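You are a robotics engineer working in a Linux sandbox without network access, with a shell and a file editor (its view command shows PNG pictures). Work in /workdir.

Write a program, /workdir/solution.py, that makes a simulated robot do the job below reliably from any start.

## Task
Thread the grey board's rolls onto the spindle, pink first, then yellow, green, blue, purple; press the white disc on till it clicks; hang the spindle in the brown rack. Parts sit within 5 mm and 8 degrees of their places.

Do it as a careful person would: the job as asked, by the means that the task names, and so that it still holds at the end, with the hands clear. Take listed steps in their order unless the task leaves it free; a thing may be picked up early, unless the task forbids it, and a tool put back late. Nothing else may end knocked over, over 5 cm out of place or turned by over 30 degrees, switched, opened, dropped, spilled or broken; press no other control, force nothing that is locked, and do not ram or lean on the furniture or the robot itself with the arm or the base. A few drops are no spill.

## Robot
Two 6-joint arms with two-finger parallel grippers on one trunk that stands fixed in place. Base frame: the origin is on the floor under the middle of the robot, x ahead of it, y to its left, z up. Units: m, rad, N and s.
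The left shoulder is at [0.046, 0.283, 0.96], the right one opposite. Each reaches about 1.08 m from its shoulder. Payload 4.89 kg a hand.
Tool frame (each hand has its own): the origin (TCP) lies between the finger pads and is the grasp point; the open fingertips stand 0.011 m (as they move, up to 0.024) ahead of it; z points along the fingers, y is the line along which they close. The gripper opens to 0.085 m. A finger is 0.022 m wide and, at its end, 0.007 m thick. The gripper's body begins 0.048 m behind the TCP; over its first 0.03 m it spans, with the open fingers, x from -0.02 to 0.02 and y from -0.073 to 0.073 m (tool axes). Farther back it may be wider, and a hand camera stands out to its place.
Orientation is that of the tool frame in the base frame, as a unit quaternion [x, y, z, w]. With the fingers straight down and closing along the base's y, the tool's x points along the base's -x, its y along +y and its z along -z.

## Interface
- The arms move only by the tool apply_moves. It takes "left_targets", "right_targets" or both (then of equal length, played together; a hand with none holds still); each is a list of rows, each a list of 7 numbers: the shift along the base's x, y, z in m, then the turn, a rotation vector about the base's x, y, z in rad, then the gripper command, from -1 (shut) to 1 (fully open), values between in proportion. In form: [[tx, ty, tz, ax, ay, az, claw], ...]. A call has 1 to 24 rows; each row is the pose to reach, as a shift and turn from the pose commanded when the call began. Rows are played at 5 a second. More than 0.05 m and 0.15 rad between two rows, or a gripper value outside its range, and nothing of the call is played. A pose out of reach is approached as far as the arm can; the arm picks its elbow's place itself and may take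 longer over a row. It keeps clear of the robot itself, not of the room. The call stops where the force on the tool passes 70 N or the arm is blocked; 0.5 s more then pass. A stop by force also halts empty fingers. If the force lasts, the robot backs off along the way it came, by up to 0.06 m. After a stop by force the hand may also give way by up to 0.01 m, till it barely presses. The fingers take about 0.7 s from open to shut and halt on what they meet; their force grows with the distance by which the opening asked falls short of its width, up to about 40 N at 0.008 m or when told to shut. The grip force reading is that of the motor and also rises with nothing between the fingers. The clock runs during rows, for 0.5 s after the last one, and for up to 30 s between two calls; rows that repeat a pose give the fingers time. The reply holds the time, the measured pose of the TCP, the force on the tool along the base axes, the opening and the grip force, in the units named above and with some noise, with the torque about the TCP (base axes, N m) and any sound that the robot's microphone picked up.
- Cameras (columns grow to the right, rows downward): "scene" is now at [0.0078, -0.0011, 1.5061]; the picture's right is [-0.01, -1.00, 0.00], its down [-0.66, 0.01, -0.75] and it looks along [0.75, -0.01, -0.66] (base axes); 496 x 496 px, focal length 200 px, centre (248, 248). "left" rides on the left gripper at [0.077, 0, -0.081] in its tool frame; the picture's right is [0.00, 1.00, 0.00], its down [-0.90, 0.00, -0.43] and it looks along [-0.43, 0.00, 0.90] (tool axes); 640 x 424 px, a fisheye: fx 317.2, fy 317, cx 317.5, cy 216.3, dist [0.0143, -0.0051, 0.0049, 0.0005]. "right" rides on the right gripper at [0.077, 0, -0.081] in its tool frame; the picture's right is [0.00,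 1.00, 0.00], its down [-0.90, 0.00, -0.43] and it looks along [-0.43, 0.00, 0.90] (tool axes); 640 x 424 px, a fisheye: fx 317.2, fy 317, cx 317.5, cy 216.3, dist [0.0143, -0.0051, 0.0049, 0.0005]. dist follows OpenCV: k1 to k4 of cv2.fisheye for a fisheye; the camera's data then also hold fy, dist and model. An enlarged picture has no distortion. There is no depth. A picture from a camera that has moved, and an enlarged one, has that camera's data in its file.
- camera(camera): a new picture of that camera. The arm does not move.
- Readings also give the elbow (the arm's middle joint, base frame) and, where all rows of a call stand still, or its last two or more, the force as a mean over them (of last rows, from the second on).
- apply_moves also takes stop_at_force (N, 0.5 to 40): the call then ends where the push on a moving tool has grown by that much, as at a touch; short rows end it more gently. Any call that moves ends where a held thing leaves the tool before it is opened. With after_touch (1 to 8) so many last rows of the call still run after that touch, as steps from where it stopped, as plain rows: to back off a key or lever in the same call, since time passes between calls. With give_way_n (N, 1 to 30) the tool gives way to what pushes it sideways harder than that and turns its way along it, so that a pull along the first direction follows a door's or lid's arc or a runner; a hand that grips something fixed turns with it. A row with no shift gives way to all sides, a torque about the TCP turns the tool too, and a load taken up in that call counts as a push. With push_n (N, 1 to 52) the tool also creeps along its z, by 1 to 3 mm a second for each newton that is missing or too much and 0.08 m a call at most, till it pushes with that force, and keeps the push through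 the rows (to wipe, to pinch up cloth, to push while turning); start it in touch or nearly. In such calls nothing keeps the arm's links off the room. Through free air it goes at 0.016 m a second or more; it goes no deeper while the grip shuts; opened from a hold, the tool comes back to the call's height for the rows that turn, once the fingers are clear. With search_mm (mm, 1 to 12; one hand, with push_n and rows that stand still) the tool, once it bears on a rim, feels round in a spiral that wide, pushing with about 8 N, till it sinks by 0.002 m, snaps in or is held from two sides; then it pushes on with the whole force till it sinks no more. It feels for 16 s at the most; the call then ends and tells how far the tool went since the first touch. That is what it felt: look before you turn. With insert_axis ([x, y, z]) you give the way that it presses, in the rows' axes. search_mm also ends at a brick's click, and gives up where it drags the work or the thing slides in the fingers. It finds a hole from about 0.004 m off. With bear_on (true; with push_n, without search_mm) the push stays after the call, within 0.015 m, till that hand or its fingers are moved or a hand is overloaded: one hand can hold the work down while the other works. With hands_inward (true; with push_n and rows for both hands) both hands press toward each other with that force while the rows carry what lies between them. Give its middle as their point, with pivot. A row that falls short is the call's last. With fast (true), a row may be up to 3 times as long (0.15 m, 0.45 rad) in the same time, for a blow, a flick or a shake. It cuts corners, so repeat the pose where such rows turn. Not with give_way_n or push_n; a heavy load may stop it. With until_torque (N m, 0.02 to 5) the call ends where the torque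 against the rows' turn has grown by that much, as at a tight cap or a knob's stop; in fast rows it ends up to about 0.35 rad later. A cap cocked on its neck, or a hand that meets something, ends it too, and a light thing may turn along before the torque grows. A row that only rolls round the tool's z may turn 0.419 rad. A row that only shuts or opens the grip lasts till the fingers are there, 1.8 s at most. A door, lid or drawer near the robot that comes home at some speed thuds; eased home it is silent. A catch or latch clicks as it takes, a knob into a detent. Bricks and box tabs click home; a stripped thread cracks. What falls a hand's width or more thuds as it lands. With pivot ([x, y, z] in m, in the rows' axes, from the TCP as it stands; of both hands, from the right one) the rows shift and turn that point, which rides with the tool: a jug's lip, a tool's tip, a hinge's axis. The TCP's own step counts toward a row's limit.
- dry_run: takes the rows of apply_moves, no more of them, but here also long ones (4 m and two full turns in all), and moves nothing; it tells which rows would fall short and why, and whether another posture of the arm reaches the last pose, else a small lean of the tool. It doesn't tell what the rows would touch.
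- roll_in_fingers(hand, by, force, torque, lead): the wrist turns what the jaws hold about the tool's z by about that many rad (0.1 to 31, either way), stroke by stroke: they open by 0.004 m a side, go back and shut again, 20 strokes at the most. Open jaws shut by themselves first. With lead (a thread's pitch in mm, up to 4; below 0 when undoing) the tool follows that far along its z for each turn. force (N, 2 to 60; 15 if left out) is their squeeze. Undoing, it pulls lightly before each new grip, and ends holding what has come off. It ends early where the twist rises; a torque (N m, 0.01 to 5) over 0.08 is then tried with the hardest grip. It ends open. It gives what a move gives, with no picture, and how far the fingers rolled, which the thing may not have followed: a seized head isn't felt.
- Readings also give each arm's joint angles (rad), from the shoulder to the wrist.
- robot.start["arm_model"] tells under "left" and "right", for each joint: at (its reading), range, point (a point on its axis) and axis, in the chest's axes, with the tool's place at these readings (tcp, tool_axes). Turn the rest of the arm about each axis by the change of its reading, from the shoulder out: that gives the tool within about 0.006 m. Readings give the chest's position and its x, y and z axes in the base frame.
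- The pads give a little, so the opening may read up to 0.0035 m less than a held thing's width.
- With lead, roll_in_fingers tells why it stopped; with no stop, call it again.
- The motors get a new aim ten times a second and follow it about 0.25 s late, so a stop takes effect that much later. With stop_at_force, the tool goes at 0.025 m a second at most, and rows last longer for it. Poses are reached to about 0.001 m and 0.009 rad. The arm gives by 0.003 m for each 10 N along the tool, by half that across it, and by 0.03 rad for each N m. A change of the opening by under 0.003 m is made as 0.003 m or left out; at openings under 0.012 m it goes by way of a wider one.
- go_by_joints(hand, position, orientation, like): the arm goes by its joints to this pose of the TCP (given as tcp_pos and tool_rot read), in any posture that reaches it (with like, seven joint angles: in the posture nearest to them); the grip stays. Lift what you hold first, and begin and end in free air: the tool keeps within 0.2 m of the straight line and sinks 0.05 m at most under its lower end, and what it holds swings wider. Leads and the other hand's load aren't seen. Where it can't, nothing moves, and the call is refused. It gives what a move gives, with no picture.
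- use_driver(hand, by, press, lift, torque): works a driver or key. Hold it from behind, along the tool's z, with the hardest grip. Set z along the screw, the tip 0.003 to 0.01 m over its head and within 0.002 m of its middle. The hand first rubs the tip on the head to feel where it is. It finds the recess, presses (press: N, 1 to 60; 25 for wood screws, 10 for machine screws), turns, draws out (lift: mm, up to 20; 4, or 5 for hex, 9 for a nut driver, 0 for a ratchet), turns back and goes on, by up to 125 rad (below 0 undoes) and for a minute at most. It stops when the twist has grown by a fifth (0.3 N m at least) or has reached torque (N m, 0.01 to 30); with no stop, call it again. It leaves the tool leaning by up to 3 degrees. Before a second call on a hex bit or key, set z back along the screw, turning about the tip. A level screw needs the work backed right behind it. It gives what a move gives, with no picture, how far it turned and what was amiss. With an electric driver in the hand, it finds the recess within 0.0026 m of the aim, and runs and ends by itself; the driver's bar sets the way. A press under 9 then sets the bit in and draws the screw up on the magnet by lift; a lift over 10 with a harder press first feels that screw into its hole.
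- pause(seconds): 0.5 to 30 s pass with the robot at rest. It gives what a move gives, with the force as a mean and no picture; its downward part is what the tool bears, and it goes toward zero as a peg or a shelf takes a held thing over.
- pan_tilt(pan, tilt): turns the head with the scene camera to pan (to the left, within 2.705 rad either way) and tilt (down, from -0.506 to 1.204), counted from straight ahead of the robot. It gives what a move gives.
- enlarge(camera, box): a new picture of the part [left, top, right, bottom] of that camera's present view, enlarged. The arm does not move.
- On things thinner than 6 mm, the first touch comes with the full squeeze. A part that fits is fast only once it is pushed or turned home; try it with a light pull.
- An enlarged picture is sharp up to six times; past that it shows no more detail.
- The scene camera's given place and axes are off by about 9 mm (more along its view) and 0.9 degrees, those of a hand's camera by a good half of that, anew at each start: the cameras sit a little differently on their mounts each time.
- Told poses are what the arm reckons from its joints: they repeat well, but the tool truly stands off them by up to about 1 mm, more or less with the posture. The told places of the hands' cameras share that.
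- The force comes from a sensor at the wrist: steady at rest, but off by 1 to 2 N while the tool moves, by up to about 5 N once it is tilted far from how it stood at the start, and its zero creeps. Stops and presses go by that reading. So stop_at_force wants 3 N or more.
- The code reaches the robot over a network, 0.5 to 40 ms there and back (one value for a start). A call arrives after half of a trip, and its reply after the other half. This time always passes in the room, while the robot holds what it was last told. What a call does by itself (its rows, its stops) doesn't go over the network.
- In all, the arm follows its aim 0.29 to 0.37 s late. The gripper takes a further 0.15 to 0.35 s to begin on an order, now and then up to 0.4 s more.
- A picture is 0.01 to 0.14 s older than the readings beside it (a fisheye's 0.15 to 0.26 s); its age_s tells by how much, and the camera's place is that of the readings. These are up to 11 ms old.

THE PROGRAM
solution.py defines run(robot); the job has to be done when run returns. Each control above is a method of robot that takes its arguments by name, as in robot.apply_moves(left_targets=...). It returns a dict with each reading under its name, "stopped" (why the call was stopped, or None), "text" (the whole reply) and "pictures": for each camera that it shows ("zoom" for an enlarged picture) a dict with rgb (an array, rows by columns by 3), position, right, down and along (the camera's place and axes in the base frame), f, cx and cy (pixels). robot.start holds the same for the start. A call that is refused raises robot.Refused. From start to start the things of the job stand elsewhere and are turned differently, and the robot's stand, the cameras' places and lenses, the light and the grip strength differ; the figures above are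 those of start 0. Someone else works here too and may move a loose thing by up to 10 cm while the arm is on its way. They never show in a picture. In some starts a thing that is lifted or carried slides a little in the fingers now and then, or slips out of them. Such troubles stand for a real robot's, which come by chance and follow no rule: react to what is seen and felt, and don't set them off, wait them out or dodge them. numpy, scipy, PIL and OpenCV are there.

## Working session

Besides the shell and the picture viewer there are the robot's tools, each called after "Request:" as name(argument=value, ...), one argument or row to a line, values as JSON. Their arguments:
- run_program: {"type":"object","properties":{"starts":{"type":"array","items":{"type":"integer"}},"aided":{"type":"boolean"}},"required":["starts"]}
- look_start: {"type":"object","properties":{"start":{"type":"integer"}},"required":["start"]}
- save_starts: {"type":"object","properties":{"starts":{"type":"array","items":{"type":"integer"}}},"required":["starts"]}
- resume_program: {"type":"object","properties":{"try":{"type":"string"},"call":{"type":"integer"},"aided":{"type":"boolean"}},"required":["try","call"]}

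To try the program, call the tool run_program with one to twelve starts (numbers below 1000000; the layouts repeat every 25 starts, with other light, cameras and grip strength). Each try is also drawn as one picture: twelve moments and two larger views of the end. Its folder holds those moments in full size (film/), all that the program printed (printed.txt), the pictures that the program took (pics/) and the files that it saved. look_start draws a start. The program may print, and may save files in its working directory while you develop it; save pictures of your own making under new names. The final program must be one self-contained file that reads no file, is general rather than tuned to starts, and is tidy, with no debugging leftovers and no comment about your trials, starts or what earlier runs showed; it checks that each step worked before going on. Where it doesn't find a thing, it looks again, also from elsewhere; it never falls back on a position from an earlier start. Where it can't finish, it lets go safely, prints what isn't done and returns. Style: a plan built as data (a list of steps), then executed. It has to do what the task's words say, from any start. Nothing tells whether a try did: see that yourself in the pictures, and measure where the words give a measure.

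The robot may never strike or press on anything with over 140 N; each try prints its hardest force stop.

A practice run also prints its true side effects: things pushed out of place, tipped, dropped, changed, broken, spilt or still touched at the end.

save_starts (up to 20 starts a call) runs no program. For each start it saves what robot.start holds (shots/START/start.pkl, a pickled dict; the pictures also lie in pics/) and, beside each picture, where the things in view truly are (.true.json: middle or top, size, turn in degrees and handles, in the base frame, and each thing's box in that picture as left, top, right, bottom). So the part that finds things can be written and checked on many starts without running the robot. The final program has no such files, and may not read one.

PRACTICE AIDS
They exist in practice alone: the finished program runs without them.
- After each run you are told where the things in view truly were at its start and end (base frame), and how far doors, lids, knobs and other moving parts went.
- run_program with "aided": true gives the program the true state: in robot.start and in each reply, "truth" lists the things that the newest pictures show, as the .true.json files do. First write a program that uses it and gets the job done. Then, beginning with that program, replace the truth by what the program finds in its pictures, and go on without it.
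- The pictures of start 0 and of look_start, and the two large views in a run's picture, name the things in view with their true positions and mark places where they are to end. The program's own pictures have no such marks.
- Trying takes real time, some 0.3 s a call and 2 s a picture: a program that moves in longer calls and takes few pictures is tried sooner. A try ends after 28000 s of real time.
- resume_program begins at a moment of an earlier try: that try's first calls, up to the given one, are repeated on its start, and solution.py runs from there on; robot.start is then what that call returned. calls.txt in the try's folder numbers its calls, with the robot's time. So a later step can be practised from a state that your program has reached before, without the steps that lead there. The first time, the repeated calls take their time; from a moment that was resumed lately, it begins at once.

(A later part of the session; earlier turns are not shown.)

```bash
cd /workdir; cat src/40_arm* src/50_hand* src/60_plan*
```

```text
# ---------------------------------------------------------------- the robot's shape and reach

SHOULDER = np.array([0.06, 0.42, 0.96])
UPPER_ARM, FOREARM, WRIST_OFFSET, WRIST_LENGTH, TOOL_LENGTH = 0.425, 0.392, 0.134, 0.1, 0.242
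WRIST_CAP = 0.035      # how far the balls that cover a wrist joint go on past its axis
FULL_OPENING = 0.085
PAD_HALF_WIDTH = 11 * MM
DOWN = np.diag([-1.0, 1.0, -1.0])
CAMERA_MOUNT = frame((0.077, 0, -0.081), turn((0, -0.4448, 0)) @ turn((0, 0, np.pi / 2)))


def tool_axes(heading, lean):
    """Fingers down, leaning by lean degrees toward heading; the camera trails behind them."""
    return turn(UP * np.radians(heading)) @ turn((0, -np.radians(lean), 0)) @ DOWN


def fingertip(opening):
    """How far the fingertips stand ahead of the tool point."""
    return np.interp(opening, [0.025, 0.0425, 0.055, 0.068, 0.085], [24.4, 22.8, 20.6, 17.5, 11.4]) * MM


def finger_joints(opening):
    """(y, z) in mm of a finger's pad root, its outer knee and its outer knuckle."""
    half, tip = opening / 2 / MM, fingertip(opening) / MM
    knuckle = (np.interp(half, [0, 21, 42.5], [53, 60, 60]), np.interp(half, [0, 21, 42.5], [-64, -74, -89]))
    return (half + 7, tip - 42), (half + 23, tip - 49), knuckle


@functools.cache
def hand_balls(opening):
    """Balls (x, y, z, radius) that cover the hand, in the tool frame; the pads' come first."""
    half, tip = opening / 2 / MM, fingertip(opening) / MM
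    pads = [(x, y, tip, 0) for x in (-11, 0, 11) for y in (half, half + 7)]
    pads += [(x, half + 3.7, tip - back, 3.8) for x in (-7.5, 0, 7.5) for back in range(4, 40, 7)]
    root, knee, knuckle = finger_joints(opening)
    links = [(x, *spot, 7) for x in (-7, 7) for spot in np.linspace(root, knee, 3)]
    links += [(x, *spot, 7) for x in (-12, 0, 12) for spot in np.linspace(root, (13, -80), 6)[1:]]
    links += [(x, *spot, 8) for x in (-6, 6) for spot in np.linspace(knee, knuckle, 5)]
    body = [(x, y, -57, 9) for x in (-7, 7) for y in (0, 10, 20)] + [(0, 0, -80, 22), (0, 25, -88, 20)]
    body += [(27 * np.cos(a), 27 * np.sin(a), -108, 12) for a in np.linspace(0, np.pi, 7)]
    body += [(0, 0, z, 40) for z in range(-135, -275, -27)]
    body += [(80, 0, -100, 21), (62, 0, -111, 9), (46, 0, -119, 9)] + [(-45, 8, z, 13) for z in (-90, -101, -113)]
    pads, rest = (np.array(part, float) * MM for part in (pads, links + body))
    mirror = np.array([1, -1, 1, 1])
    return np.vstack([pads, pads * mirror]), np.vstack([rest, (rest * mirror)[rest[:, 1] > MM]])


def finger_solids(opening):
    """The fingers and the palm, as they block the hand camera's view."""
    half, tip = opening / 2 / MM, fingertip(opening) / MM
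    root, knee, knuckle = finger_joints(opening)
    pad = [(half - 0.5, tip + 1), (half + 9, tip + 1), (half + 12, tip - 38), (half - 0.5, tip - 38)]
    links = [(half - 1, tip - 37), (knee[0] + 8, knee[1] + 8), (knuckle[0] + 8, knuckle[1] - 6),
             (0, -100), (0, -48), (min(half, 20) - 0.5, -48)]
    return [Prism([(side * y, z) for y, z in outline], (-width, width))
            for side in (-1, 1) for outline, width in ((pad, 12), (links, 20))]


def pad_solids(opening):
    """The pads' own outline (rubber, then its backing), with x along the line of closing."""
    half, tip = opening / 2 / MM, fingertip(opening) / MM
    side = [(10.75, tip - 37.5), (10.75, tip - 3.2), (5.4, tip - 0.4), (0, tip + 0.5)]
    outline = side + [(-y, z) for y, z in side[2::-1]]
    return [Prism(outline, (way * (half + a), way * (half + b)))
            for way in (-1, 1) for a, b in ((0, 1.6), (1.6, 6.8))]


@dataclass
class Posture:
    wrist: np.ndarray    # heading of the arm, then the pitch, sway and roll of the wrist
    balls: np.ndarray    # (x, y, z, radius) along the wrist and forearm
    ease: float          # 1 well within the arm's limits, 0 at one, below 0 past it


def posture(side, pose):
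    """How the arm (side 1 left, -1 right) holds the tool at pose."""
    shoulder = SHOULDER * [1, side, 1]
    x, z = pose[:3, 0], pose[:3, 2]
    centre = pose[:3, 3] - TOOL_LENGTH * z
    out = centre - shoulder
    heading = np.arctan2(out[1], out[0]) + side * np.arcsin(WRIST_OFFSET / max(np.hypot(out[0], out[1]), 0.2))
    ahead, left = turn(UP * heading).T[:2]
    link = unit(np.cross(z, left))
    pitch, sway = np.arctan2(link[2], link @ ahead), np.arcsin(np.clip(z @ left, -1, 1))
    roll = np.arctan2(np.cross(x, link) @ z, -link @ x)
    inner = centre - WRIST_LENGTH * link
    outer = inner + side * WRIST_OFFSET * left
    span = np.linalg.norm(outer - shoulder)
    ease = min((UPPER_ARM + FOREARM - 0.004 - span) / 0.025, (span - 0.32) / 0.05, (2.92 - abs(roll)) / 0.25,
               (1.25 - abs(sway)) / 0.25, (1.9 - abs(pitch)) / 0.4, (out[0] - 0.2) / 0.05, 1)
    rise = np.arccos(min((UPPER_ARM ** 2 + span ** 2 - FOREARM ** 2) / (2 * UPPER_ARM * span), 1))
    elbow = shoulder + UPPER_ARM * turn(-left * rise) @ unit(outer - shoulder)
    spots = np.vstack([centre - WRIST_CAP * z, np.linspace(centre, inner - WRIST_CAP * link, 6),
                       np.linspace(inner, outer + side * WRIST_CAP * left, 7), np.linspace(outer, elbow, 12)[1:7]])
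    return Posture(np.array([heading, pitch, sway, roll]), np.column_stack([spots, [0.047] * len(spots)]), ease)


def wrist_axes(wrist):
    heading, pitch, sway, roll = wrist
    return turn(UP * heading) @ turn((0, -pitch, 0)) @ turn((sway, 0, 0)) @ DOWN @ turn(UP * roll)


def swing(side, start, goal):
    """Poses along a straight move, easing in and out, in which the wrist's joints turn evenly."""
    first, last = posture(side, start).wrist, posture(side, goal).wrist
    shift = goal[:3, 3] - start[:3, 3]
    count = int(max(np.linalg.norm(shift) / 0.028, np.abs(last - first).sum() / 0.095)) + 2
    parts = [t * t * (3 - 2 * t) for t in np.arange(1, count + 1) / count]
    return [frame(start[:3, 3] + t * shift, wrist_axes(first + t * (last - first))) for t in parts]


# ---------------------------------------------------------------- working one hand

class Trouble(Exception):
    """Something did not go as meant; the step may be tried again after a new look round."""


class Hand:
    """One arm with its gripper and its camera."""

    def __init__(self, robot, name):
        self.robot, self.name = robot, name
        self.side = 1 if name == "left" else -1
        self.reading = robot.start
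        self.aim = self.pose             # the pose last commanded
        self.asked = FULL_OPENING        # the opening last commanded
        self.load = None                 # the thing held, in the tool frame
        self.correction = np.zeros(7)    # the camera's shift, turn and change of focal length
        self.mat_colour = np.full(3, 100.0)
        self.sounds = []                 # what was heard while it moved
        self.first_picture = robot.start["pictures"][name]

    @property
    def pose(self):
        turned = Rotation.from_quat(self.reading[self.name + "_tool_rot"])
        return frame(self.reading[self.name + "_tcp_pos"], turned.as_matrix())

    @property
    def opening(self):
        return self.reading[self.name + "_grip_width"]

    @property
    def force(self):
        return np.array(self.reading[self.name + "_wrist_force"])

    def play(self, poses, **options):
        """Moves through the poses; returns whether it got to their end."""
        for first in range(0, len(poses), 24):
            batch = poses[first:first + 24]
            claw = 2 * self.asked / FULL_OPENING - 1
            rows = [[*(pose - self.aim)[:3, 3], *rotvec_of(pose[:3, :3] @ self.aim[:3, :3].T), claw] for pose in batch]
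            self.reading = self.robot.apply_moves(**{self.name + "_targets": np.array(rows).tolist()}, **options)
            stopped = self.reading["stopped"]
            self.sounds.append(self.reading.get("heard", ""))
            self.aim = self.pose if stopped else batch[-1]
            if self.load and self.opening < self.asked + 2 * MM:
                name, self.load = self.load.name, None
                raise Trouble(f"the {name} slipped out of the fingers")
            if stopped:
                return False
        return True

    def follow(self, poses):
        if not self.play(poses + poses[-1:] * 2):
            raise Trouble(f"the {self.name} arm was stopped: {self.reading['stopped']}")

    def move(self, goal):
        self.follow(swing(self.side, self.aim, goal))

    def feel(self, goal, force):
        """Goes straight to the goal, or until it is pushed back that hard; returns how far short it is."""
        shift, spin = (goal - self.aim)[:3, 3], rotvec_of(goal[:3, :3] @ self.aim[:3, :3].T)
        count = int(np.clip(np.linalg.norm(shift) / (4 * MM), 2, 22))
        poses = [nudged(self.aim, np.append(shift, spin) * (i + 1) / count) for i in range(count)]
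        self.play(poses + poses[-1:], stop_at_force=force)
        return float((goal - self.pose)[:3, 3] @ unit(shift))

    def press(self, direction, limit, until):
        """Pushes harder and harder, straight along the direction, up to a force or until it is done."""
        start, unloaded = self.aim, self.force
        while (push := self.force - unloaded) @ direction > -limit and (self.aim - start)[:3, 3] @ direction < 0.05:
            done = until()
            sideways = push - (push @ direction) * direction
            self.follow([shifted(self.aim, 2.5 * MM * direction + 0.2 * MM * sideways)])
            if done:
                break
        if not self.play(swing(self.side, self.aim, start)):   # parting from a thing can stop the call
            self.move(start)

    def grip(self, opening):
        self.asked = float(np.clip(opening, 0, FULL_OPENING))
        self.play([self.aim] * 3)

    def lens(self):
        """The camera in the tool frame: it tells where points would show, without a new picture."""
        return View(self.first_picture, np.eye(4), self.correction, self.opening, self.mat_colour)

    def _view(self, picture, mat_colour):
        axes = turn(rotvec_of(np.column_stack([picture["right"], picture["down"], picture["along"]])))
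        tool = frame(self.pose[:3, 3], axes @ CAMERA_MOUNT[:3, :3].T)
        return View(picture, tool, self.correction, self.opening, mat_colour)

    def look(self, board):
        view = self._view(self.robot.camera(camera=self.name)["pictures"][self.name], self.mat_colour)
        view.balance(board)
        self.mat_colour = view.mat_colour
        return view

    def look_at(self, thing, margin=10 * MM):
        """An enlarged picture of the part of the view that holds the thing."""
        points = thing.edges(self.pose[:3, 3], 10 * MM)[0]
        points = (points[:, None] + margin * np.vstack([np.eye(3), -np.eye(3)])).reshape(-1, 3)
        pixels = self.lens().project(to_local(self.pose, points))
        size = np.array(self.first_picture["rgb"].shape[1::-1])
        low, high = np.clip(pixels.min(axis=0), 0, size), np.clip(pixels.max(axis=0), 0, size)
        half = np.clip((high - low).max() / 2, 55, size.min() / 2 - 1)
        centre = np.clip((low + high) / 2, half, size - half)
        box = [int(edge) for edge in (*(centre - half), *(centre + half))]
        half_cast = np.sqrt(self.mat_colour * self.mat_colour.mean())   # bright things take on less of the light's hue
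        return self._view(self.robot.enlarge(camera=self.name, box=box)["pictures"]["zoom"], half_cast)


# ---------------------------------------------------------------- choosing ways and grips

RELEASE_GAP = 4 * MM
HOVER = 3 * MM         # over the board, where the way to a resting place is checked
CLUTTER = [block((190, 900), (-900, 900), (-50, 32))]


class Space:
    """The known things as obstacles."""

    def __init__(self, board, things):
        self.board = board
        self.things = [Thing("ground", SHAPES["ground"], board.pose), *things]
        self.clutter = Thing("clutter", CLUTTER, board.pose)

    def without(self, name):
        return Space(self.board, [thing for thing in self.things[1:] if thing.name != name])

    def room(self, side, pose, opening, load=None, beside=(), caution=1):
        """From 1 for plenty of room at a pose down to 0 or less where the arm touches or can't reach.

        The things named in beside are those that the hand is meant to work close to.
        """
        stance = posture(side, pose)
        if stance.ease <= 0:
            return stance.ease
        pads, rest = hand_balls(round(opening, 3))
        carried = np.zeros((0, 3)) if load is None else load.edges(np.zeros(3), 8 * MM)[0]
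        centres = np.vstack([to_world(pose, np.vstack([carried, pads[:, :3], rest[:, :3]])), stance.balls[:, :3]])
        radii = np.concatenate([np.zeros(len(carried)), pads[:, 3], rest[:, 3], stance.balls[:, 3]])
        counts = [len(carried), len(pads), len(rest), len(stance.balls)]
        wanted, close = (np.repeat(gaps, counts) * MM for gaps in ([5, 5, 8, 20], [np.nan, 0.7, 4, 15]))
        bulky = radii > 10 * MM
        room = min(stance.ease, np.min(self.clutter.distance(centres[bulky]) - radii[bulky]) / (10 * MM))
        for thing in self.things:
            gaps = thing.distance(centres, within=0.11) - radii
            room = min(room, np.nanmin(gaps / (close if thing.name in beside else caution * wanted)))
        return room

    def least_room(self, side, poses, floor, *more, **options):
        """The least room along the poses; gives up once it is under floor."""
        least = 1
        for pose in poses:
            least = min(least, self.room(side, pose, *more, **options))
            if least <= floor:
                break
        return least

    def route(self, hand, goal):
        """Legs of poses that take a hand to the goal clear of everything."""
        side, start, opening = hand.side, hand.aim, max(hand.opening, hand.asked)
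        options = dict(load=hand.load, caution=3)
        enough = 0.9 * min(self.room(side, pose, opening, **options) for pose in (start, goal))
        best, chosen = min(0, enough - 0.1), None
        for stops in ways(side, start, goal, self.board.place[2], hand.load is not None):
            legs = [swing(side, a, b) for a, b in zip(stops, stops[1:]) if a is not b]
            room = self.least_room(side, itertools.chain(*legs), best, opening, **options)
            if room > best:
                best, chosen = room, legs
            if best >= max(enough, 0):
                break
        if chosen is None:
            raise Trouble(f"no clear way for the {hand.name} hand")
        return chosen


def ways(side, start, goal, ground, loaded):
    """Lists of stops from start to goal, the lowest way first. A load is kept low for as long as it can be."""
    shift, straight = (goal - start)[:3, 3], swing(side, start, goal)
    if loaded and shift[2] > 0.05:
        for part in (0.7, 0.55):
            low = straight[int(part * len(straight))]
            yield start, shifted(low, (start[2, 3] + 0.012 - low[2, 3]) * UP), goal
    heights = (0, 0.07, 0.11, 0.15) if loaded or np.linalg.norm(shift) < 0.07 else ()
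    for height in (*heights, 0.19, 0.24, 0.3):
        yield start, raised(side, start, ground + height), raised(side, goal, ground + height), goal
    for rise, pull in itertools.product((0, 0.05, 0.12), (0.05, 0.1)):
        yield start, drawn_in(side, shifted(straight[len(straight) // 2], rise * UP), pull), goal


def drawn_in(side, pose, pull):
    """The pose shifted level toward the shoulder."""
    return shifted(pose, pull * unit((SHOULDER * [1, side, 1] - pose[:3, 3]) * (1 - UP)))


def raised(side, pose, height):
    """The pose lifted to a height, and drawn in where the reach asks for it."""
    if pose[2, 3] >= height:
        return pose
    choices = [drawn_in(side, shifted(pose, (height - pose[2, 3]) * UP), 0.015 * i) for i in range(10)]
    return max(choices, key=lambda choice: min(posture(side, choice).ease, 0.6))


def viewpoint(space, hand, target, heading, lean, distance):
    """A free pose of the hand whose camera faces the target from as near that side as it can."""
    wanted = tool_axes(heading, lean) @ CAMERA_MOUNT[:3, :3]
    choices = [tool_axes(heading + aside, lean + more) for aside in range(-120, 121, 20) for more in range(-10, 41, 10)]
    for axes in sorted(choices, key=lambda axes: -np.sum((axes @ CAMERA_MOUNT[:3, :3] * wanted) @ [0.2, 0.2, 1])):
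        pose = frame(target - axes @ to_world(CAMERA_MOUNT, distance * UP), axes)
        if space.room(hand.side, pose, hand.opening, hand.load, caution=4) > 0.6:
            return pose
    return None


@dataclass
class Grip:
    pose: np.ndarray     # of the tool, in the thing's frame
    width: float
    gap: float           # between each open finger and the thing
    standoff: float      # how far back along the fingers the last look is taken
    cost: float


def ring_grips(radius, width, leans):
    """Grips across a ring, the fingers' lowest corner just above its lower face."""
    fits = (1.5, 7, 0), (1.5, 4, 0.25), (0.26 * width / MM, 5, 0.4)
    for (lean, cost), (height, gap, more) in itertools.product(leans, fits):
        axes, way = tool_axes(0, lean), np.copysign(1, lean)
        corner = np.array([-way * max(11 - 0.15 * abs(lean), 3), 0, height]) * MM
        place = corner - axes @ (way * PAD_HALF_WIDTH, 0, fingertip(2 * radius))
        yield Grip(frame(place, axes), 2 * radius, gap * MM, 0.05, cost + more)


def shaft_grips(radius, leans, heights):
    """Grips across the spindle at some heights, the fingertips reaching past its axis."""
    for (lean, cost), (i, height), (depth, gap, more) in itertools.product(
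            leans, enumerate(heights), ((11, 11, 0), (7, 6, 0.25))):
        axes = tool_axes(0, lean)
        pose = frame(height * MM * UP - axes[:, 2] * (fingertip(2 * radius) - depth * MM), axes)
        shut = hand_balls(2 * radius)[0]
        if np.all(SHAPES["spindle"][0].distance(to_world(pose, shut[:, :3])) - shut[:, 3] > -0.5 * MM):
            yield Grip(pose, 2 * radius, gap * MM, 0.085, cost + more + 0.06 * i)


def pressing_grips(leans):
    """Poses over the spindle with a fingertip on the disc at either side of the pin."""
    for lean, cost in leans:
        axes = tool_axes(0, lean)
        place = (DISC_SEAT + DISC_WIDTH + 5 * MM) * UP - axes @ (np.sign(lean) * PAD_HALF_WIDTH, 0, fingertip(0))
        yield Grip(frame(place, axes), 10 * MM, 4 * MM, 0.05, cost)


ALL_LEANS = [(lean * way, abs(lean - 90) / 300) for way in (-1, 1) for lean in range(20, 161, 14)]
ROLL_GRIPS = list(ring_grips(ROLL_RADIUS, ROLL_WIDTH, [(-25, 0), (-35, 0.1), (25, 0.3), (-45, 0.3), (-60, 0.5)]))
DISC_GRIPS = list(ring_grips(DISC_RADIUS, DISC_WIDTH, [(-15, 0), (-25, 0.1), (0, 0.15), (20, 0.3), (-40, 0.4),
                                                       (-60, 0.6)]))
TURNING_GRIPS = list(ring_grips(DISC_RADIUS, DISC_WIDTH, [(60, 0), (70, 0.1), (50, 0.2)]))
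BARE_GRIPS = list(shaft_grips(BARREL_RADIUS, [(-25, 0), (25, 0.1), (-65, 0.2), (45, 0.2), (-80, 0.3), (-45, 0.35),
                                              (60, 0.35)], (62, 76, 48)))
LOADED_GRIPS = list(shaft_grips(ROLL_RADIUS, [(60, 0), (52, 0.05), (68, 0.1), (45, 0.2), (-65, 0.4), (-75, 0.4),
                                              (80, 0.3), (-55, 0.5), (-90, 0.5)], (61, 69, 53)))
BARE_SHIFTING_GRIPS = [*shaft_grips(BARREL_RADIUS, ALL_LEANS, (52, 40, 72, 32)),
                       *shaft_grips(FLANGE_RADIUS, [(lean, cost + 0.3) for lean, cost in ALL_LEANS], (14,))]
LOADED_SHIFTING_GRIPS = list(shaft_grips(ROLL_RADIUS, ALL_LEANS, (61,)))
PRESSING_GRIPS = list(pressing_grips([(0, 0), (-12, 0.1), (12, 0.15), (-25, 0.25), (25, 0.3), (-40, 0.5)]))


@dataclass
class Seat:
    """Where a thing is to go."""
    host: Thing          # what takes it; the way in runs down this thing's axis
    poses: list          # of the thing in the host's frame, best first; its spin is free
    entry: float         # the length of the way in
    leeway: float        # how far short of home it may be let go

    def holds(self, thing):
        homes = [thing.at(self.host.pose @ pose) for pose in self.poses]
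        return any(np.linalg.norm(home.middle - thing.middle) < 5 * MM and home.axis @ thing.axis > 0.985
                   for home in homes)


def ring_seat(spindle, ring, lift, leeway):
    """The seat of a ring on the spindle, either face up."""
    home = ring.at(frame(lift * UP))
    return Seat(spindle, [home.pose, home.flipped().pose], SPINDLE_LENGTH + 6 * MM - lift, leeway)


def spins(pose, tool):
    """Even turns about the axis of a thing at pose, one of which leaves the jaws of the tool on it level."""
    first = np.arctan2(pose[2, 1], pose[2, 0]) - np.arctan2(tool[1, 1], tool[0, 1])
    return [frame(axes=turn(UP * (first + angle))) for angle in np.radians(np.arange(0, 360, 15))]


def grasp_room(space, side, thing, grip, pose, floor=0):
    """The room for coming in along the fingers to a grasp at pose and shutting them."""
    opening = grip.width + 2 * grip.gap
    backs = (fingertip(grip.width) - fingertip(opening), -grip.standoff, -0.015, -0.035)
    poses = [pose @ frame(back * UP) for back in backs] + [shifted(pose, 0.025 * UP)]
    return space.least_room(side, poses, floor, opening, beside=("ground", thing.name))


def best_grasp(space, side, thing, grip, floor):
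    """The room and the tool's pose in the thing's frame, for the best spin of a grip."""
    best, chosen = floor, None
    tools = [grip.pose]
    if thing.name != "spindle" and thing.axis[2] < 0.6:
        tools.append(thing.at(np.eye(4)).flipped().pose @ grip.pose)
    choices = [spin @ tool for tool in tools for spin in spins(thing.pose, tool)]
    for choice in sorted(choices, key=lambda choice: awkwardness(side, thing.pose @ choice)):
        room = grasp_room(space, side, thing, grip, thing.pose @ choice, best)
        if room > best:
            best, chosen = room, choice
        if best > 0.95:
            break
    return best, chosen


def best_seating(space, side, load, width, seat, floor):
    """The room and the thing's pose in the host's frame, for the best way of seating a load."""
    best, chosen = floor, None
    for rank, pose in enumerate(seat.poses):
        tools = [(seat.host.pose @ pose @ spin @ inverse(load.pose), pose @ spin)
                 for spin in spins(seat.host.pose @ pose, inverse(load.pose))]
        for tool, choice in sorted(tools, key=lambda pair: awkwardness(side, pair[0])):
            poses = [shifted(tool, part * seat.entry * seat.host.axis) for part in (0, 1, 0.5)]
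            room = space.least_room(side, poses, best, width + 2 * RELEASE_GAP, load, beside=("ground", seat.host.name))
            if room * 0.97 ** rank > best:
                best, chosen = room * 0.97 ** rank, choice
            if best > 0.9:
                return best, chosen
    return best, chosen


def awkwardness(side, pose):
    stance = posture(side, pose)
    return abs(stance.wrist[2]) + 0.1 * abs(stance.wrist[3]) + 0.5 * abs(stance.wrist[1] - 0.4) - 2 * stance.ease


def choose_grasp(space, hands, thing, grips, seat):
    """The hand, grip and tool pose (in the thing's frame) that suit the pick and the seat, if any; or None."""
    best, chosen = -np.inf, None
    rest = space.without(thing.name)
    hands = sorted(hands, key=lambda hand: -hand.side * (thing.middle[1] + (seat.host.place[1] if seat else 0)))
    for grip, hand in itertools.product(sorted(grips, key=lambda grip: grip.cost), hands):
        floor = max(best + grip.cost + 0.04, 0.1)
        if floor >= 1:
            break
        room, pose = best_grasp(space, hand.side, thing, grip, floor)
        if seat and pose is not None:
            room = min(room, best_seating(rest, hand.side, thing.at(inverse(pose)), grip.width, seat, floor)[0])
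        if room > floor:
            best, chosen = room - grip.cost, (hand, grip, pose)
    return chosen


def resting_places(space, thing, slopes=(0,)):
    """Poses of a thing just over the board, at some slopes from how it would lie; the roomiest first."""
    lying = np.pi / 2 + 0.079 * (len(thing.solids) == 1) if thing.name == "spindle" else 0
    spots = grid_points((-0.06, -0.22, 0), (0.06, 0.22, 0), 0.02).reshape(-1, 3)
    found = []
    for rank, slope in enumerate(slopes):
        for heading in np.radians(range(0, 360, 30)) if (lying + slope) % np.pi else [0]:
            axes = turn(UP * heading) @ turn((0, lying + slope, 0))
            points = thing.at(frame(axes=axes)).edges(np.zeros(3), 6 * MM)[0]
            offset = -np.append(points.mean(axis=0)[:2], points[:, 2].min() - HOVER)
            points = to_world(space.board.pose, (points + offset)[::6] + spots[:, None])
            gaps = np.min([other.distance(points, 0.03).min(axis=1) for other in space.things[1:]], axis=0)
            found += [(rank - gaps[i], frame(spots[i] + offset, axes)) for i in np.argsort(-gaps)[:12:4]]
    return [pose for _, pose in sorted(found, key=lambda pair: pair[0])]


def viewing_pose(space, hand, mouth, host):
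    """A pose beside the mouth of a seat from which the fingers and their load hide little of the host."""
    lens, points = hand.lens(), host.edges(mouth[:3, 3], 6 * MM)[0]
    points = points[::len(points) // 120 + 1]
    lens.cover(hand.load.edges(lens.eye, 4 * MM)[0])
    back = -unit(mouth[:3, 0] * (1 - UP))

    def merit(choice):
        far, angle, up = choice
        local = to_local(shifted(mouth, far * turn(UP * angle) @ back + up * UP), points)
        return lens.sees(lens.project(local)).mean() - 4 * (far + up) - 0.02 * abs(angle)

    choices = itertools.product((0.055, 0.07, 0.09), np.radians(range(-135, 181, 45)), (0.012, 0.04))
    for far, angle, up in sorted(choices, key=merit, reverse=True):
        pose = shifted(mouth, far * turn(UP * angle) @ back + up * UP)
        if space.room(hand.side, pose, hand.opening, hand.load) > 0.5:
            return pose
    return mouth


def way_out(space, hand, direction):
    """The nearest pose where the open hand stands clear, going about that way with the jaws' gaps kept."""
    closing = hand.aim[:3, 1]
    direction = unit(direction - (direction @ closing) * closing)
    choices = [shifted(hand.aim, far * direction) for far in np.arange(0.04, 0.125, 0.01)]
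    return max(choices, key=lambda pose: min(space.room(hand.side, pose, hand.opening, caution=3), 0.9))
```

```bash
cd /workdir; cat src/70_job* src/80_run*; cat dev/inject2.py; cat dev/build.sh
```

```text
# ---------------------------------------------------------------- the job's skills

SURVEY = [  # from the board's middle: ahead and outward; the hand's heading outward, its lean; the distance
    (0.00, 0.00, -25, 5, 0.38), (-0.03, 0.19, 0, 5, 0.36), (0.00, 0.21, 70, -5, 0.31),
    (0.02, 0.17, 0, -20, 0.35), (0.13, 0.06, -15, 15, 0.34), (0.00, 0.10, -80, 0, 0.32),
]
WIDER_SURVEY = [
    (-0.12, 0.08, 0, -15, 0.32), (-0.08, 0.33, 30, 0, 0.34), (0.12, 0.33, 30, 10, 0.34), (0.22, 0.12, 0, 25, 0.34),
]
CLOSE_UPS = [(0, 0, -40, 0, 0.3), (0, 0, 40, -10, 0.3)]
SPOTS_AHEAD = [(0.75, 0.12), (0.75, 0.4), (0.95, 0.2), (0.55, 0.2)]   # where each hand looks for the board
NUDGES = np.array([(0, 0, 0)] * 4 + [(1.5, 0, 0), (-1.5, 0, 0), (0, 1.5, 0), (0, -1.5, 0)]) * MM
TOUCH, HARDEST_PRESS = 5, 52   # N


class Job:
    """What is known about the things, and the skills that move them."""

    def __init__(self, robot):
        self.hands = [Hand(robot, "left"), Hand(robot, "right")]
        self.board = None
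        self.shapes = {name: SHAPES[name] for name in ("rack", "spindle", *RINGS, "socket")}
        self.things = {}     # those that are at rest in a known place, by name
        self.meant = {}      # those that were picked up, each at the place where it was to go

    def others(self, *names):
        return [thing for thing in self.things.values() if thing.name not in names]

    def space(self):
        return Space(self.board, self.things.values())

    # ---- moving about

    def travel(self, hand, goal):
        for leg in self.space().route(hand, goal):
            hand.follow(leg)

    def park(self, hand):
        goal = frame((0.47, 0.48 * hand.side, 1.05), tool_axes(0, 0))
        if np.linalg.norm((goal - hand.aim)[:3, 3]) > 0.01:
            self.travel(hand, goal)

    def make_way(self, hand):
        self.park(self.hands[hand is self.hands[0]])

    def pictures_from(self, target, viewpoints, subject=None):
        """Pictures round a target from each viewpoint by the right hand, then mirrored by the left."""
        views = []
        for hand, (ahead, outward, heading, lean, distance) in itertools.product(self.hands[::-1], viewpoints):
            aim = target + (ahead, outward * hand.side, 0)
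            pose = viewpoint(self.space(), hand, aim, heading * hand.side, lean, distance)
            if pose is not None:
                self.make_way(hand)
                self.travel(hand, pose)
                views.append(hand.look_at(subject, 0.02) if subject else hand.look(self.board))
        return views

    # ---- looking

    def find_board(self):
        self.board = Thing("board", SHAPES["board"], frame((0.8, 0, DESK_HEIGHT + BOARD_THICKNESS)))
        views = []
        for ahead, outward in SPOTS_AHEAD:
            views += self.pictures_from(DESK_HEIGHT * UP, [(ahead, outward, 0, -5, 0.4)])
            if board := find_board(views):
                self.board = board
                return
        raise Trouble("the grey board is not to be seen")

    def take_stock(self):
        """Looks over the whole board with both hands and finds every thing."""
        for hand in self.hands:
            if hand.asked < FULL_OPENING:
                self.park(hand)
                hand.grip(FULL_OPENING)
        views = self.pictures_from(self.board.place, SURVEY)
        for hand in self.hands:
            calibrate_on_pads([view for view in views if view.correction is hand.correction][:4])
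        before = self.board.pose
        self.board = find_board(views) or self.board
        calibrate(views, [self.board], (8, 8, 6, 6, 4, 4, 3, 3, 2, 2, 1.5, 1, 1))
        found = {name: track(thing, views, self.others(name), tipped(thing)) for name, thing in self.things.items()}
        if "socket" in found and not found["socket"]:   # hidden, but it is fixed to the board
            found["socket"] = self.things["socket"].at(self.board.pose @ inverse(before) @ self.things["socket"].pose)
        self.things = {name: thing for name, thing in found.items() if thing}
        if self.seek(views, 0.06) and self.seek(views, 0.15):
            views += self.pictures_from(self.board.place, WIDER_SURVEY)
            if self.seek(views, 0.15) and (missing := self.seek(views, 0.3)):
                raise Trouble(f"not to be seen: {', '.join(missing)}")
        calibrate(views, [self.board, *self.things.values()], (2, 1.5, 1.5, 1, 1, 1))
        self.things = {name: trued(thing, self.board) for name, thing in self.things.items()}

    def seek(self, views, margin):
        """Searches for the things whose places are not known; returns the names of those still missing."""
        for name in [name for name in self.shapes if name not in self.things]:
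            others = self.others()
            thing = Thing(name, self.shapes[name], np.eye(4))
            for fit, certain in search(thing, views, self.board, others, margin, self.meant.get(name)):
                if not certain:
                    close_ups = self.pictures_from(fit.middle, CLOSE_UPS, fit)
                    fit = track(fit, close_ups, others, tumbled(fit), PLAIN if name in RINGS else SURE)
                if fit and is_possible(fit, self.board, others):
                    self.things[name] = fit
                    break
        return [name for name in self.shapes if name not in self.things]

    def check(self, hand, name, seated=True):
        """Takes a close look at a thing that is at rest, and notes where it is."""
        thing, others = self.things[name], self.others(name)
        if hand.load:
            others.append(hand.load.at(hand.pose @ hand.load.pose))
        view = hand.look_at(thing)
        found = track(thing, [view], others, [] if seated else tipped(thing))
        if found is None:
            raise Trouble(f"the {name} is not where it was")
        self.things[name] = found if seated else trued(found, self.board, unit(view.eye - found.middle))
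        return self.things[name]

    def check_load(self, hand):
        """Sees how the load lies in the fingers; returns whether that is about as it was thought to."""
        before = hand.load
        load = before.at(hand.pose @ before.pose)
        view = hand.look_at(load, 0.25 * np.ptp(load.bounds, axis=0).max())
        load = track_load(load, view, self.others())
        if load is None:
            raise Trouble(f"the {before.name} does not show in the fingers")
        hand.load = load.at(inverse(view.tool) @ load.pose)
        return np.linalg.norm(hand.load.middle - before.middle) < 7 * MM and hand.load.axis @ before.axis > 0.99

    # ---- picking up and putting down

    def come_to(self, name, hand, grip, pose):
        """Brings the hand before a thing and looks at it; returns the tool's pose for the grip."""
        back = frame(-grip.standoff * UP)
        self.make_way(hand)
        hand.grip(grip.width + 2 * grip.gap)
        self.travel(hand, self.things[name].pose @ pose @ back)
        thing = self.check(hand, name, seated=self.socket_seat().holds(self.things[name]))
        if grasp_room(self.space(), hand.side, thing, grip, shifted(thing.pose @ pose, 2.5 * MM * UP), -1) < 0:
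            raise Trouble(f"the {name} lies otherwise than it seemed")
        hand.move(thing.pose @ pose @ back)
        return thing.pose @ pose

    def pick_up(self, name, hand, grip, pose):
        grasp = self.come_to(name, hand, grip, pose)
        before = hand.aim
        if hand.feel(grasp, TOUCH + 1) > 1.5 * MM:
            hand.move(before)
            raise Trouble(f"the fingers met something on their way to the {name}")
        hand.grip(grip.width - 8 * MM)
        if abs(hand.opening - grip.width) > 4 * MM:
            hand.grip(grip.width + 2 * grip.gap)
            hand.move(before)
            raise Trouble(f"the fingers did not close on the {name}")
        thing = self.things.pop(name)
        hand.load = thing.at(inverse(hand.pose) @ thing.pose)
        hand.move(shifted(hand.aim, 0.025 * UP))
        return hand

    def shift(self, name, grips, seat):
        """Lays a thing down afresh, where one of the grips can take it to its seat."""
        thing, rest = self.things[name], self.space().without(name)
        lowered = shifted(self.board.pose, -(HOVER + MM) * UP)
        places = (pose for pose in resting_places(rest, thing, (0, np.pi) if name in RINGS else (0,))
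                  if self.choose(thing.at(lowered @ pose), grips, seat))
        halt = self.halt(itertools.islice(places, 8))
        if name == "spindle":
            grips = BARE_SHIFTING_GRIPS if len(thing.solids) == 1 else LOADED_SHIFTING_GRIPS
        choice = self.choose(thing, grips, halt)
        if choice is None:
            raise Trouble(f"neither hand can take the {name} as it lies")
        hand = self.pick_up(name, *choice)
        self.check_load(hand)
        self.lay_down(hand, halt)
        self.check(hand, name, seated=False)

    def halt(self, places):
        return Seat(self.board, list(places), 0.04, 0.04)

    def choose(self, thing, grips, seat):
        return choose_grasp(Space(self.board, [thing, *self.others(thing.name)]), self.hands, thing, grips, seat)

    def seating(self, hand, seat):
        _, seating = best_seating(self.space(), hand.side, hand.load, hand.opening, seat, 0)
        if seating is None:
            raise Trouble(f"the {hand.load.name} cannot be set down as it is held")
        return seating

    def lay_down(self, hand, halt):
        home = self.board.pose @ self.seating(hand, halt) @ inverse(hand.load.pose)
        self.travel(hand, shifted(home, halt.entry * UP))
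        self.lower(hand)

    def lower(self, hand):
        """Lowers the load till it rests on something, and lets go."""
        hand.feel(shifted(hand.aim, (self.board.place - hand.aim[:3, 3]) * UP), TOUCH)
        self.let_go(hand, hand.pose @ hand.load.pose, UP)

    def insert(self, hand, seat):
        """Lines the load up with its seat by sight, lowers it in by feel and lets go."""
        for nudge in NUDGES:
            seating = self.seating(hand, seat)
            mouth = shifted(seat.host.pose @ seating @ inverse(hand.load.pose), seat.entry * seat.host.axis)
            self.travel(hand, viewing_pose(self.space(), hand, mouth, seat.host))
            if not self.check_load(hand):
                continue
            seat.host = self.check(hand, seat.host.name)
            home, axis = seat.host.pose @ frame(nudge) @ seating @ inverse(hand.load.pose), seat.host.axis
            hand.move(shifted(home, seat.entry * axis))
            if hand.feel(shifted(home, -1.5 * MM * axis), TOUCH) < seat.leeway + 1.5 * MM:
                return self.let_go(hand, seat.host.pose @ seating, axis)
            hand.move(shifted(home, seat.entry * axis))
        raise Trouble(f"the {hand.load.name} does not go home on the {seat.host.name}")

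    def let_go(self, hand, resting, direction):
        thing, hand.load = hand.load.at(resting), None
        self.things[thing.name] = thing
        hand.grip(hand.opening + 2 * RELEASE_GAP + MM)
        hand.move(way_out(self.space(), hand, direction))

    def put(self, name, grips, seat):
        """Gets a thing into its seat, unless it is there, and sees that it is."""
        if seat.holds(self.things[name]):
            return
        choice = self.choose(self.things[name], grips, seat)
        if choice is None:
            self.shift(name, grips, seat)
            choice = self.choose(self.things[name], grips, seat)
        if choice is None:
            raise Trouble(f"neither hand can take the {name} to the {seat.host.name}")
        self.meant[name] = self.things[name].at(seat.host.pose @ seat.poses[0])
        hand = self.pick_up(name, *choice)
        self.insert(hand, seat)
        if not seat.holds(self.check(hand, name)):
            raise Trouble(f"the {name} does not sit right on the {seat.host.name}")

    def mount(self, name, solid):
        """From here on the thing counts as a part of the spindle."""
        del self.shapes[name], self.things[name]
        self.reshape_spindle([*self.shapes["spindle"], solid])

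    def reshape_spindle(self, solids):
        self.shapes["spindle"] = solids
        self.things["spindle"] = Thing("spindle", solids, self.things["spindle"].pose)

    def turn_disc_over(self):
        """Takes the disc off again and lets it tip over onto the board. Its faces look alike, but only one clicks."""
        self.reshape_spindle(self.shapes["spindle"][:-1])
        self.shapes["disc"] = SHAPES["disc"]
        disc = Thing("disc", SHAPES["disc"], self.things["spindle"].pose @ frame(DISC_SEAT * UP))
        halt = self.halt(resting_places(self.space(), disc, (2.15, 2.0)))
        self.things["disc"] = disc
        choice = self.choose(disc, TURNING_GRIPS, halt)
        if choice is None:
            raise Trouble("neither hand can turn the disc over")
        self.lay_down(self.pick_up("disc", *choice), halt)

    def put_loads_down(self):
        for hand in self.hands:
            if hand.load:
                with contextlib.suppress(Trouble):
                    slopes = (0, np.pi, 0.35, -0.35, 0.7, -0.7)
                    self.lay_down(hand, self.halt(resting_places(self.space(), hand.load, slopes)))
            if hand.load:
                self.lower(hand)

    # ---- the steps

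    def socket_seat(self):
        return Seat(self.things["socket"], [frame((SOCKET_HEIGHT - PIN_LENGTH) * UP)], PIN_LENGTH + 5 * MM, 3.5 * MM)

    def stand_spindle(self):
        self.put("spindle", BARE_GRIPS, self.socket_seat())

    def thread(self, colour):
        lift = FLANGE_TOP + COLOURS.index(colour) * ROLL_WIDTH
        seat = ring_seat(self.things["spindle"], self.things[colour], lift, DISC_SEAT - 8 * MM - lift)
        self.put(colour, ROLL_GRIPS, seat)
        self.mount(colour, roll_shape(colour, lift / MM))

    def set_disc_on(self):
        for hand in self.hands:
            hand.sounds.clear()
        self.put("disc", DISC_GRIPS, ring_seat(self.things["spindle"], self.things["disc"], DISC_SEAT, 8 * MM))
        self.mount("disc", disc_shape(DISC_SEAT / MM))

    def clicked(self):
        return any("snap" in sound or "click" in sound for hand in self.hands for sound in hand.sounds)

    def press_disc(self):
        if "disc" in self.shapes:
            self.set_disc_on()
        choice = self.choose(self.things["spindle"], PRESSING_GRIPS, None)
        if choice is None:
            raise Trouble("neither hand can press on the disc")
        hand = choice[0]
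        over = self.come_to("spindle", *choice)
        hand.move(over)
        if not 0 < hand.feel(shifted(over, -9 * MM * UP), TOUCH) < 8 * MM:
            raise Trouble("the fingertips do not find the disc where it should be")
        hand.press(-UP, HARDEST_PRESS, self.clicked)
        hand.move(way_out(self.space(), hand, UP))
        if not self.clicked():
            self.turn_disc_over()
            raise Trouble("the disc did not click, and has been turned over")

    def hang_spindle(self):
        middle = (PIN_LENGTH + DISC_SEAT + DISC_WIDTH) / 2
        poses = [frame((-way * middle, 0, HANG_HEIGHT), turn((0, way * np.pi / 2, 0))) for way in (1, -1)]
        self.put("spindle", LOADED_GRIPS, Seat(self.things["rack"], poses, 0.046, 5 * MM))

    def clear_hands(self):
        self.put_loads_down()
        for hand in self.hands:
            self.park(hand)


# ---------------------------------------------------------------- the plan

PLAN = [  # what is done, the skill that does it, and whether a new look round comes before another attempt
    ("find the grey board", Job.find_board, False),
    ("find the things", Job.take_stock, False),
    ("stand the spindle in the board's socket", Job.stand_spindle, True),
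    *[(f"thread the {colour} roll", functools.partial(Job.thread, colour=colour), True) for colour in COLOURS],
    ("set the white disc on", Job.set_disc_on, True),
    ("press the disc till it clicks", Job.press_disc, True),
    ("hang the spindle in the rack", Job.hang_spindle, True),
    ("take the hands away", Job.clear_hands, False),
]
ATTEMPTS = 6


def carry_out(robot, job, what, skill, look_again):
    """Returns whether the step was done."""
    for attempt in range(ATTEMPTS):
        try:
            if attempt and look_again:
                job.put_loads_down()
                job.take_stock()
            skill(job)
            return True
        except (Trouble, robot.Refused) as trouble:
            print(f"{what}: {trouble}")
    return False


def run(robot):
    job = Job(robot)
    for done, step in enumerate(PLAN):
        if not carry_out(robot, job, *step):
            carry_out(robot, job, *PLAN[-1])
            print("not done:", "; ".join(what for what, *_ in PLAN[done:-1] or PLAN[-1:]))
            return
    print("done")



# ---- DEV: turn the disc over once before pressing, so that it goes on upside down
_sdo = Job.set_disc_on; _ONCE = []
def _sd(job):
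    _sdo(job)
    if not _ONCE:
        _ONCE.append(1); job.turn_disc_over(); raise Trouble('(put in) disc turned')
PLAN = [(p[0], _step(p[0], _sd), p[2]) if p[0] == 'set the white disc on' else p for p in PLAN]
#!/bin/bash
# build.sh [final] [extra.py]
cd /workdir
if [ "$1" = final ]; then cat src/[0-8]*.py > solution.py; else cat src/*.py $1 > solution.py; fi
python3 -c "import ast;ast.parse(open('solution.py').read())" && wc -l solution.py
```

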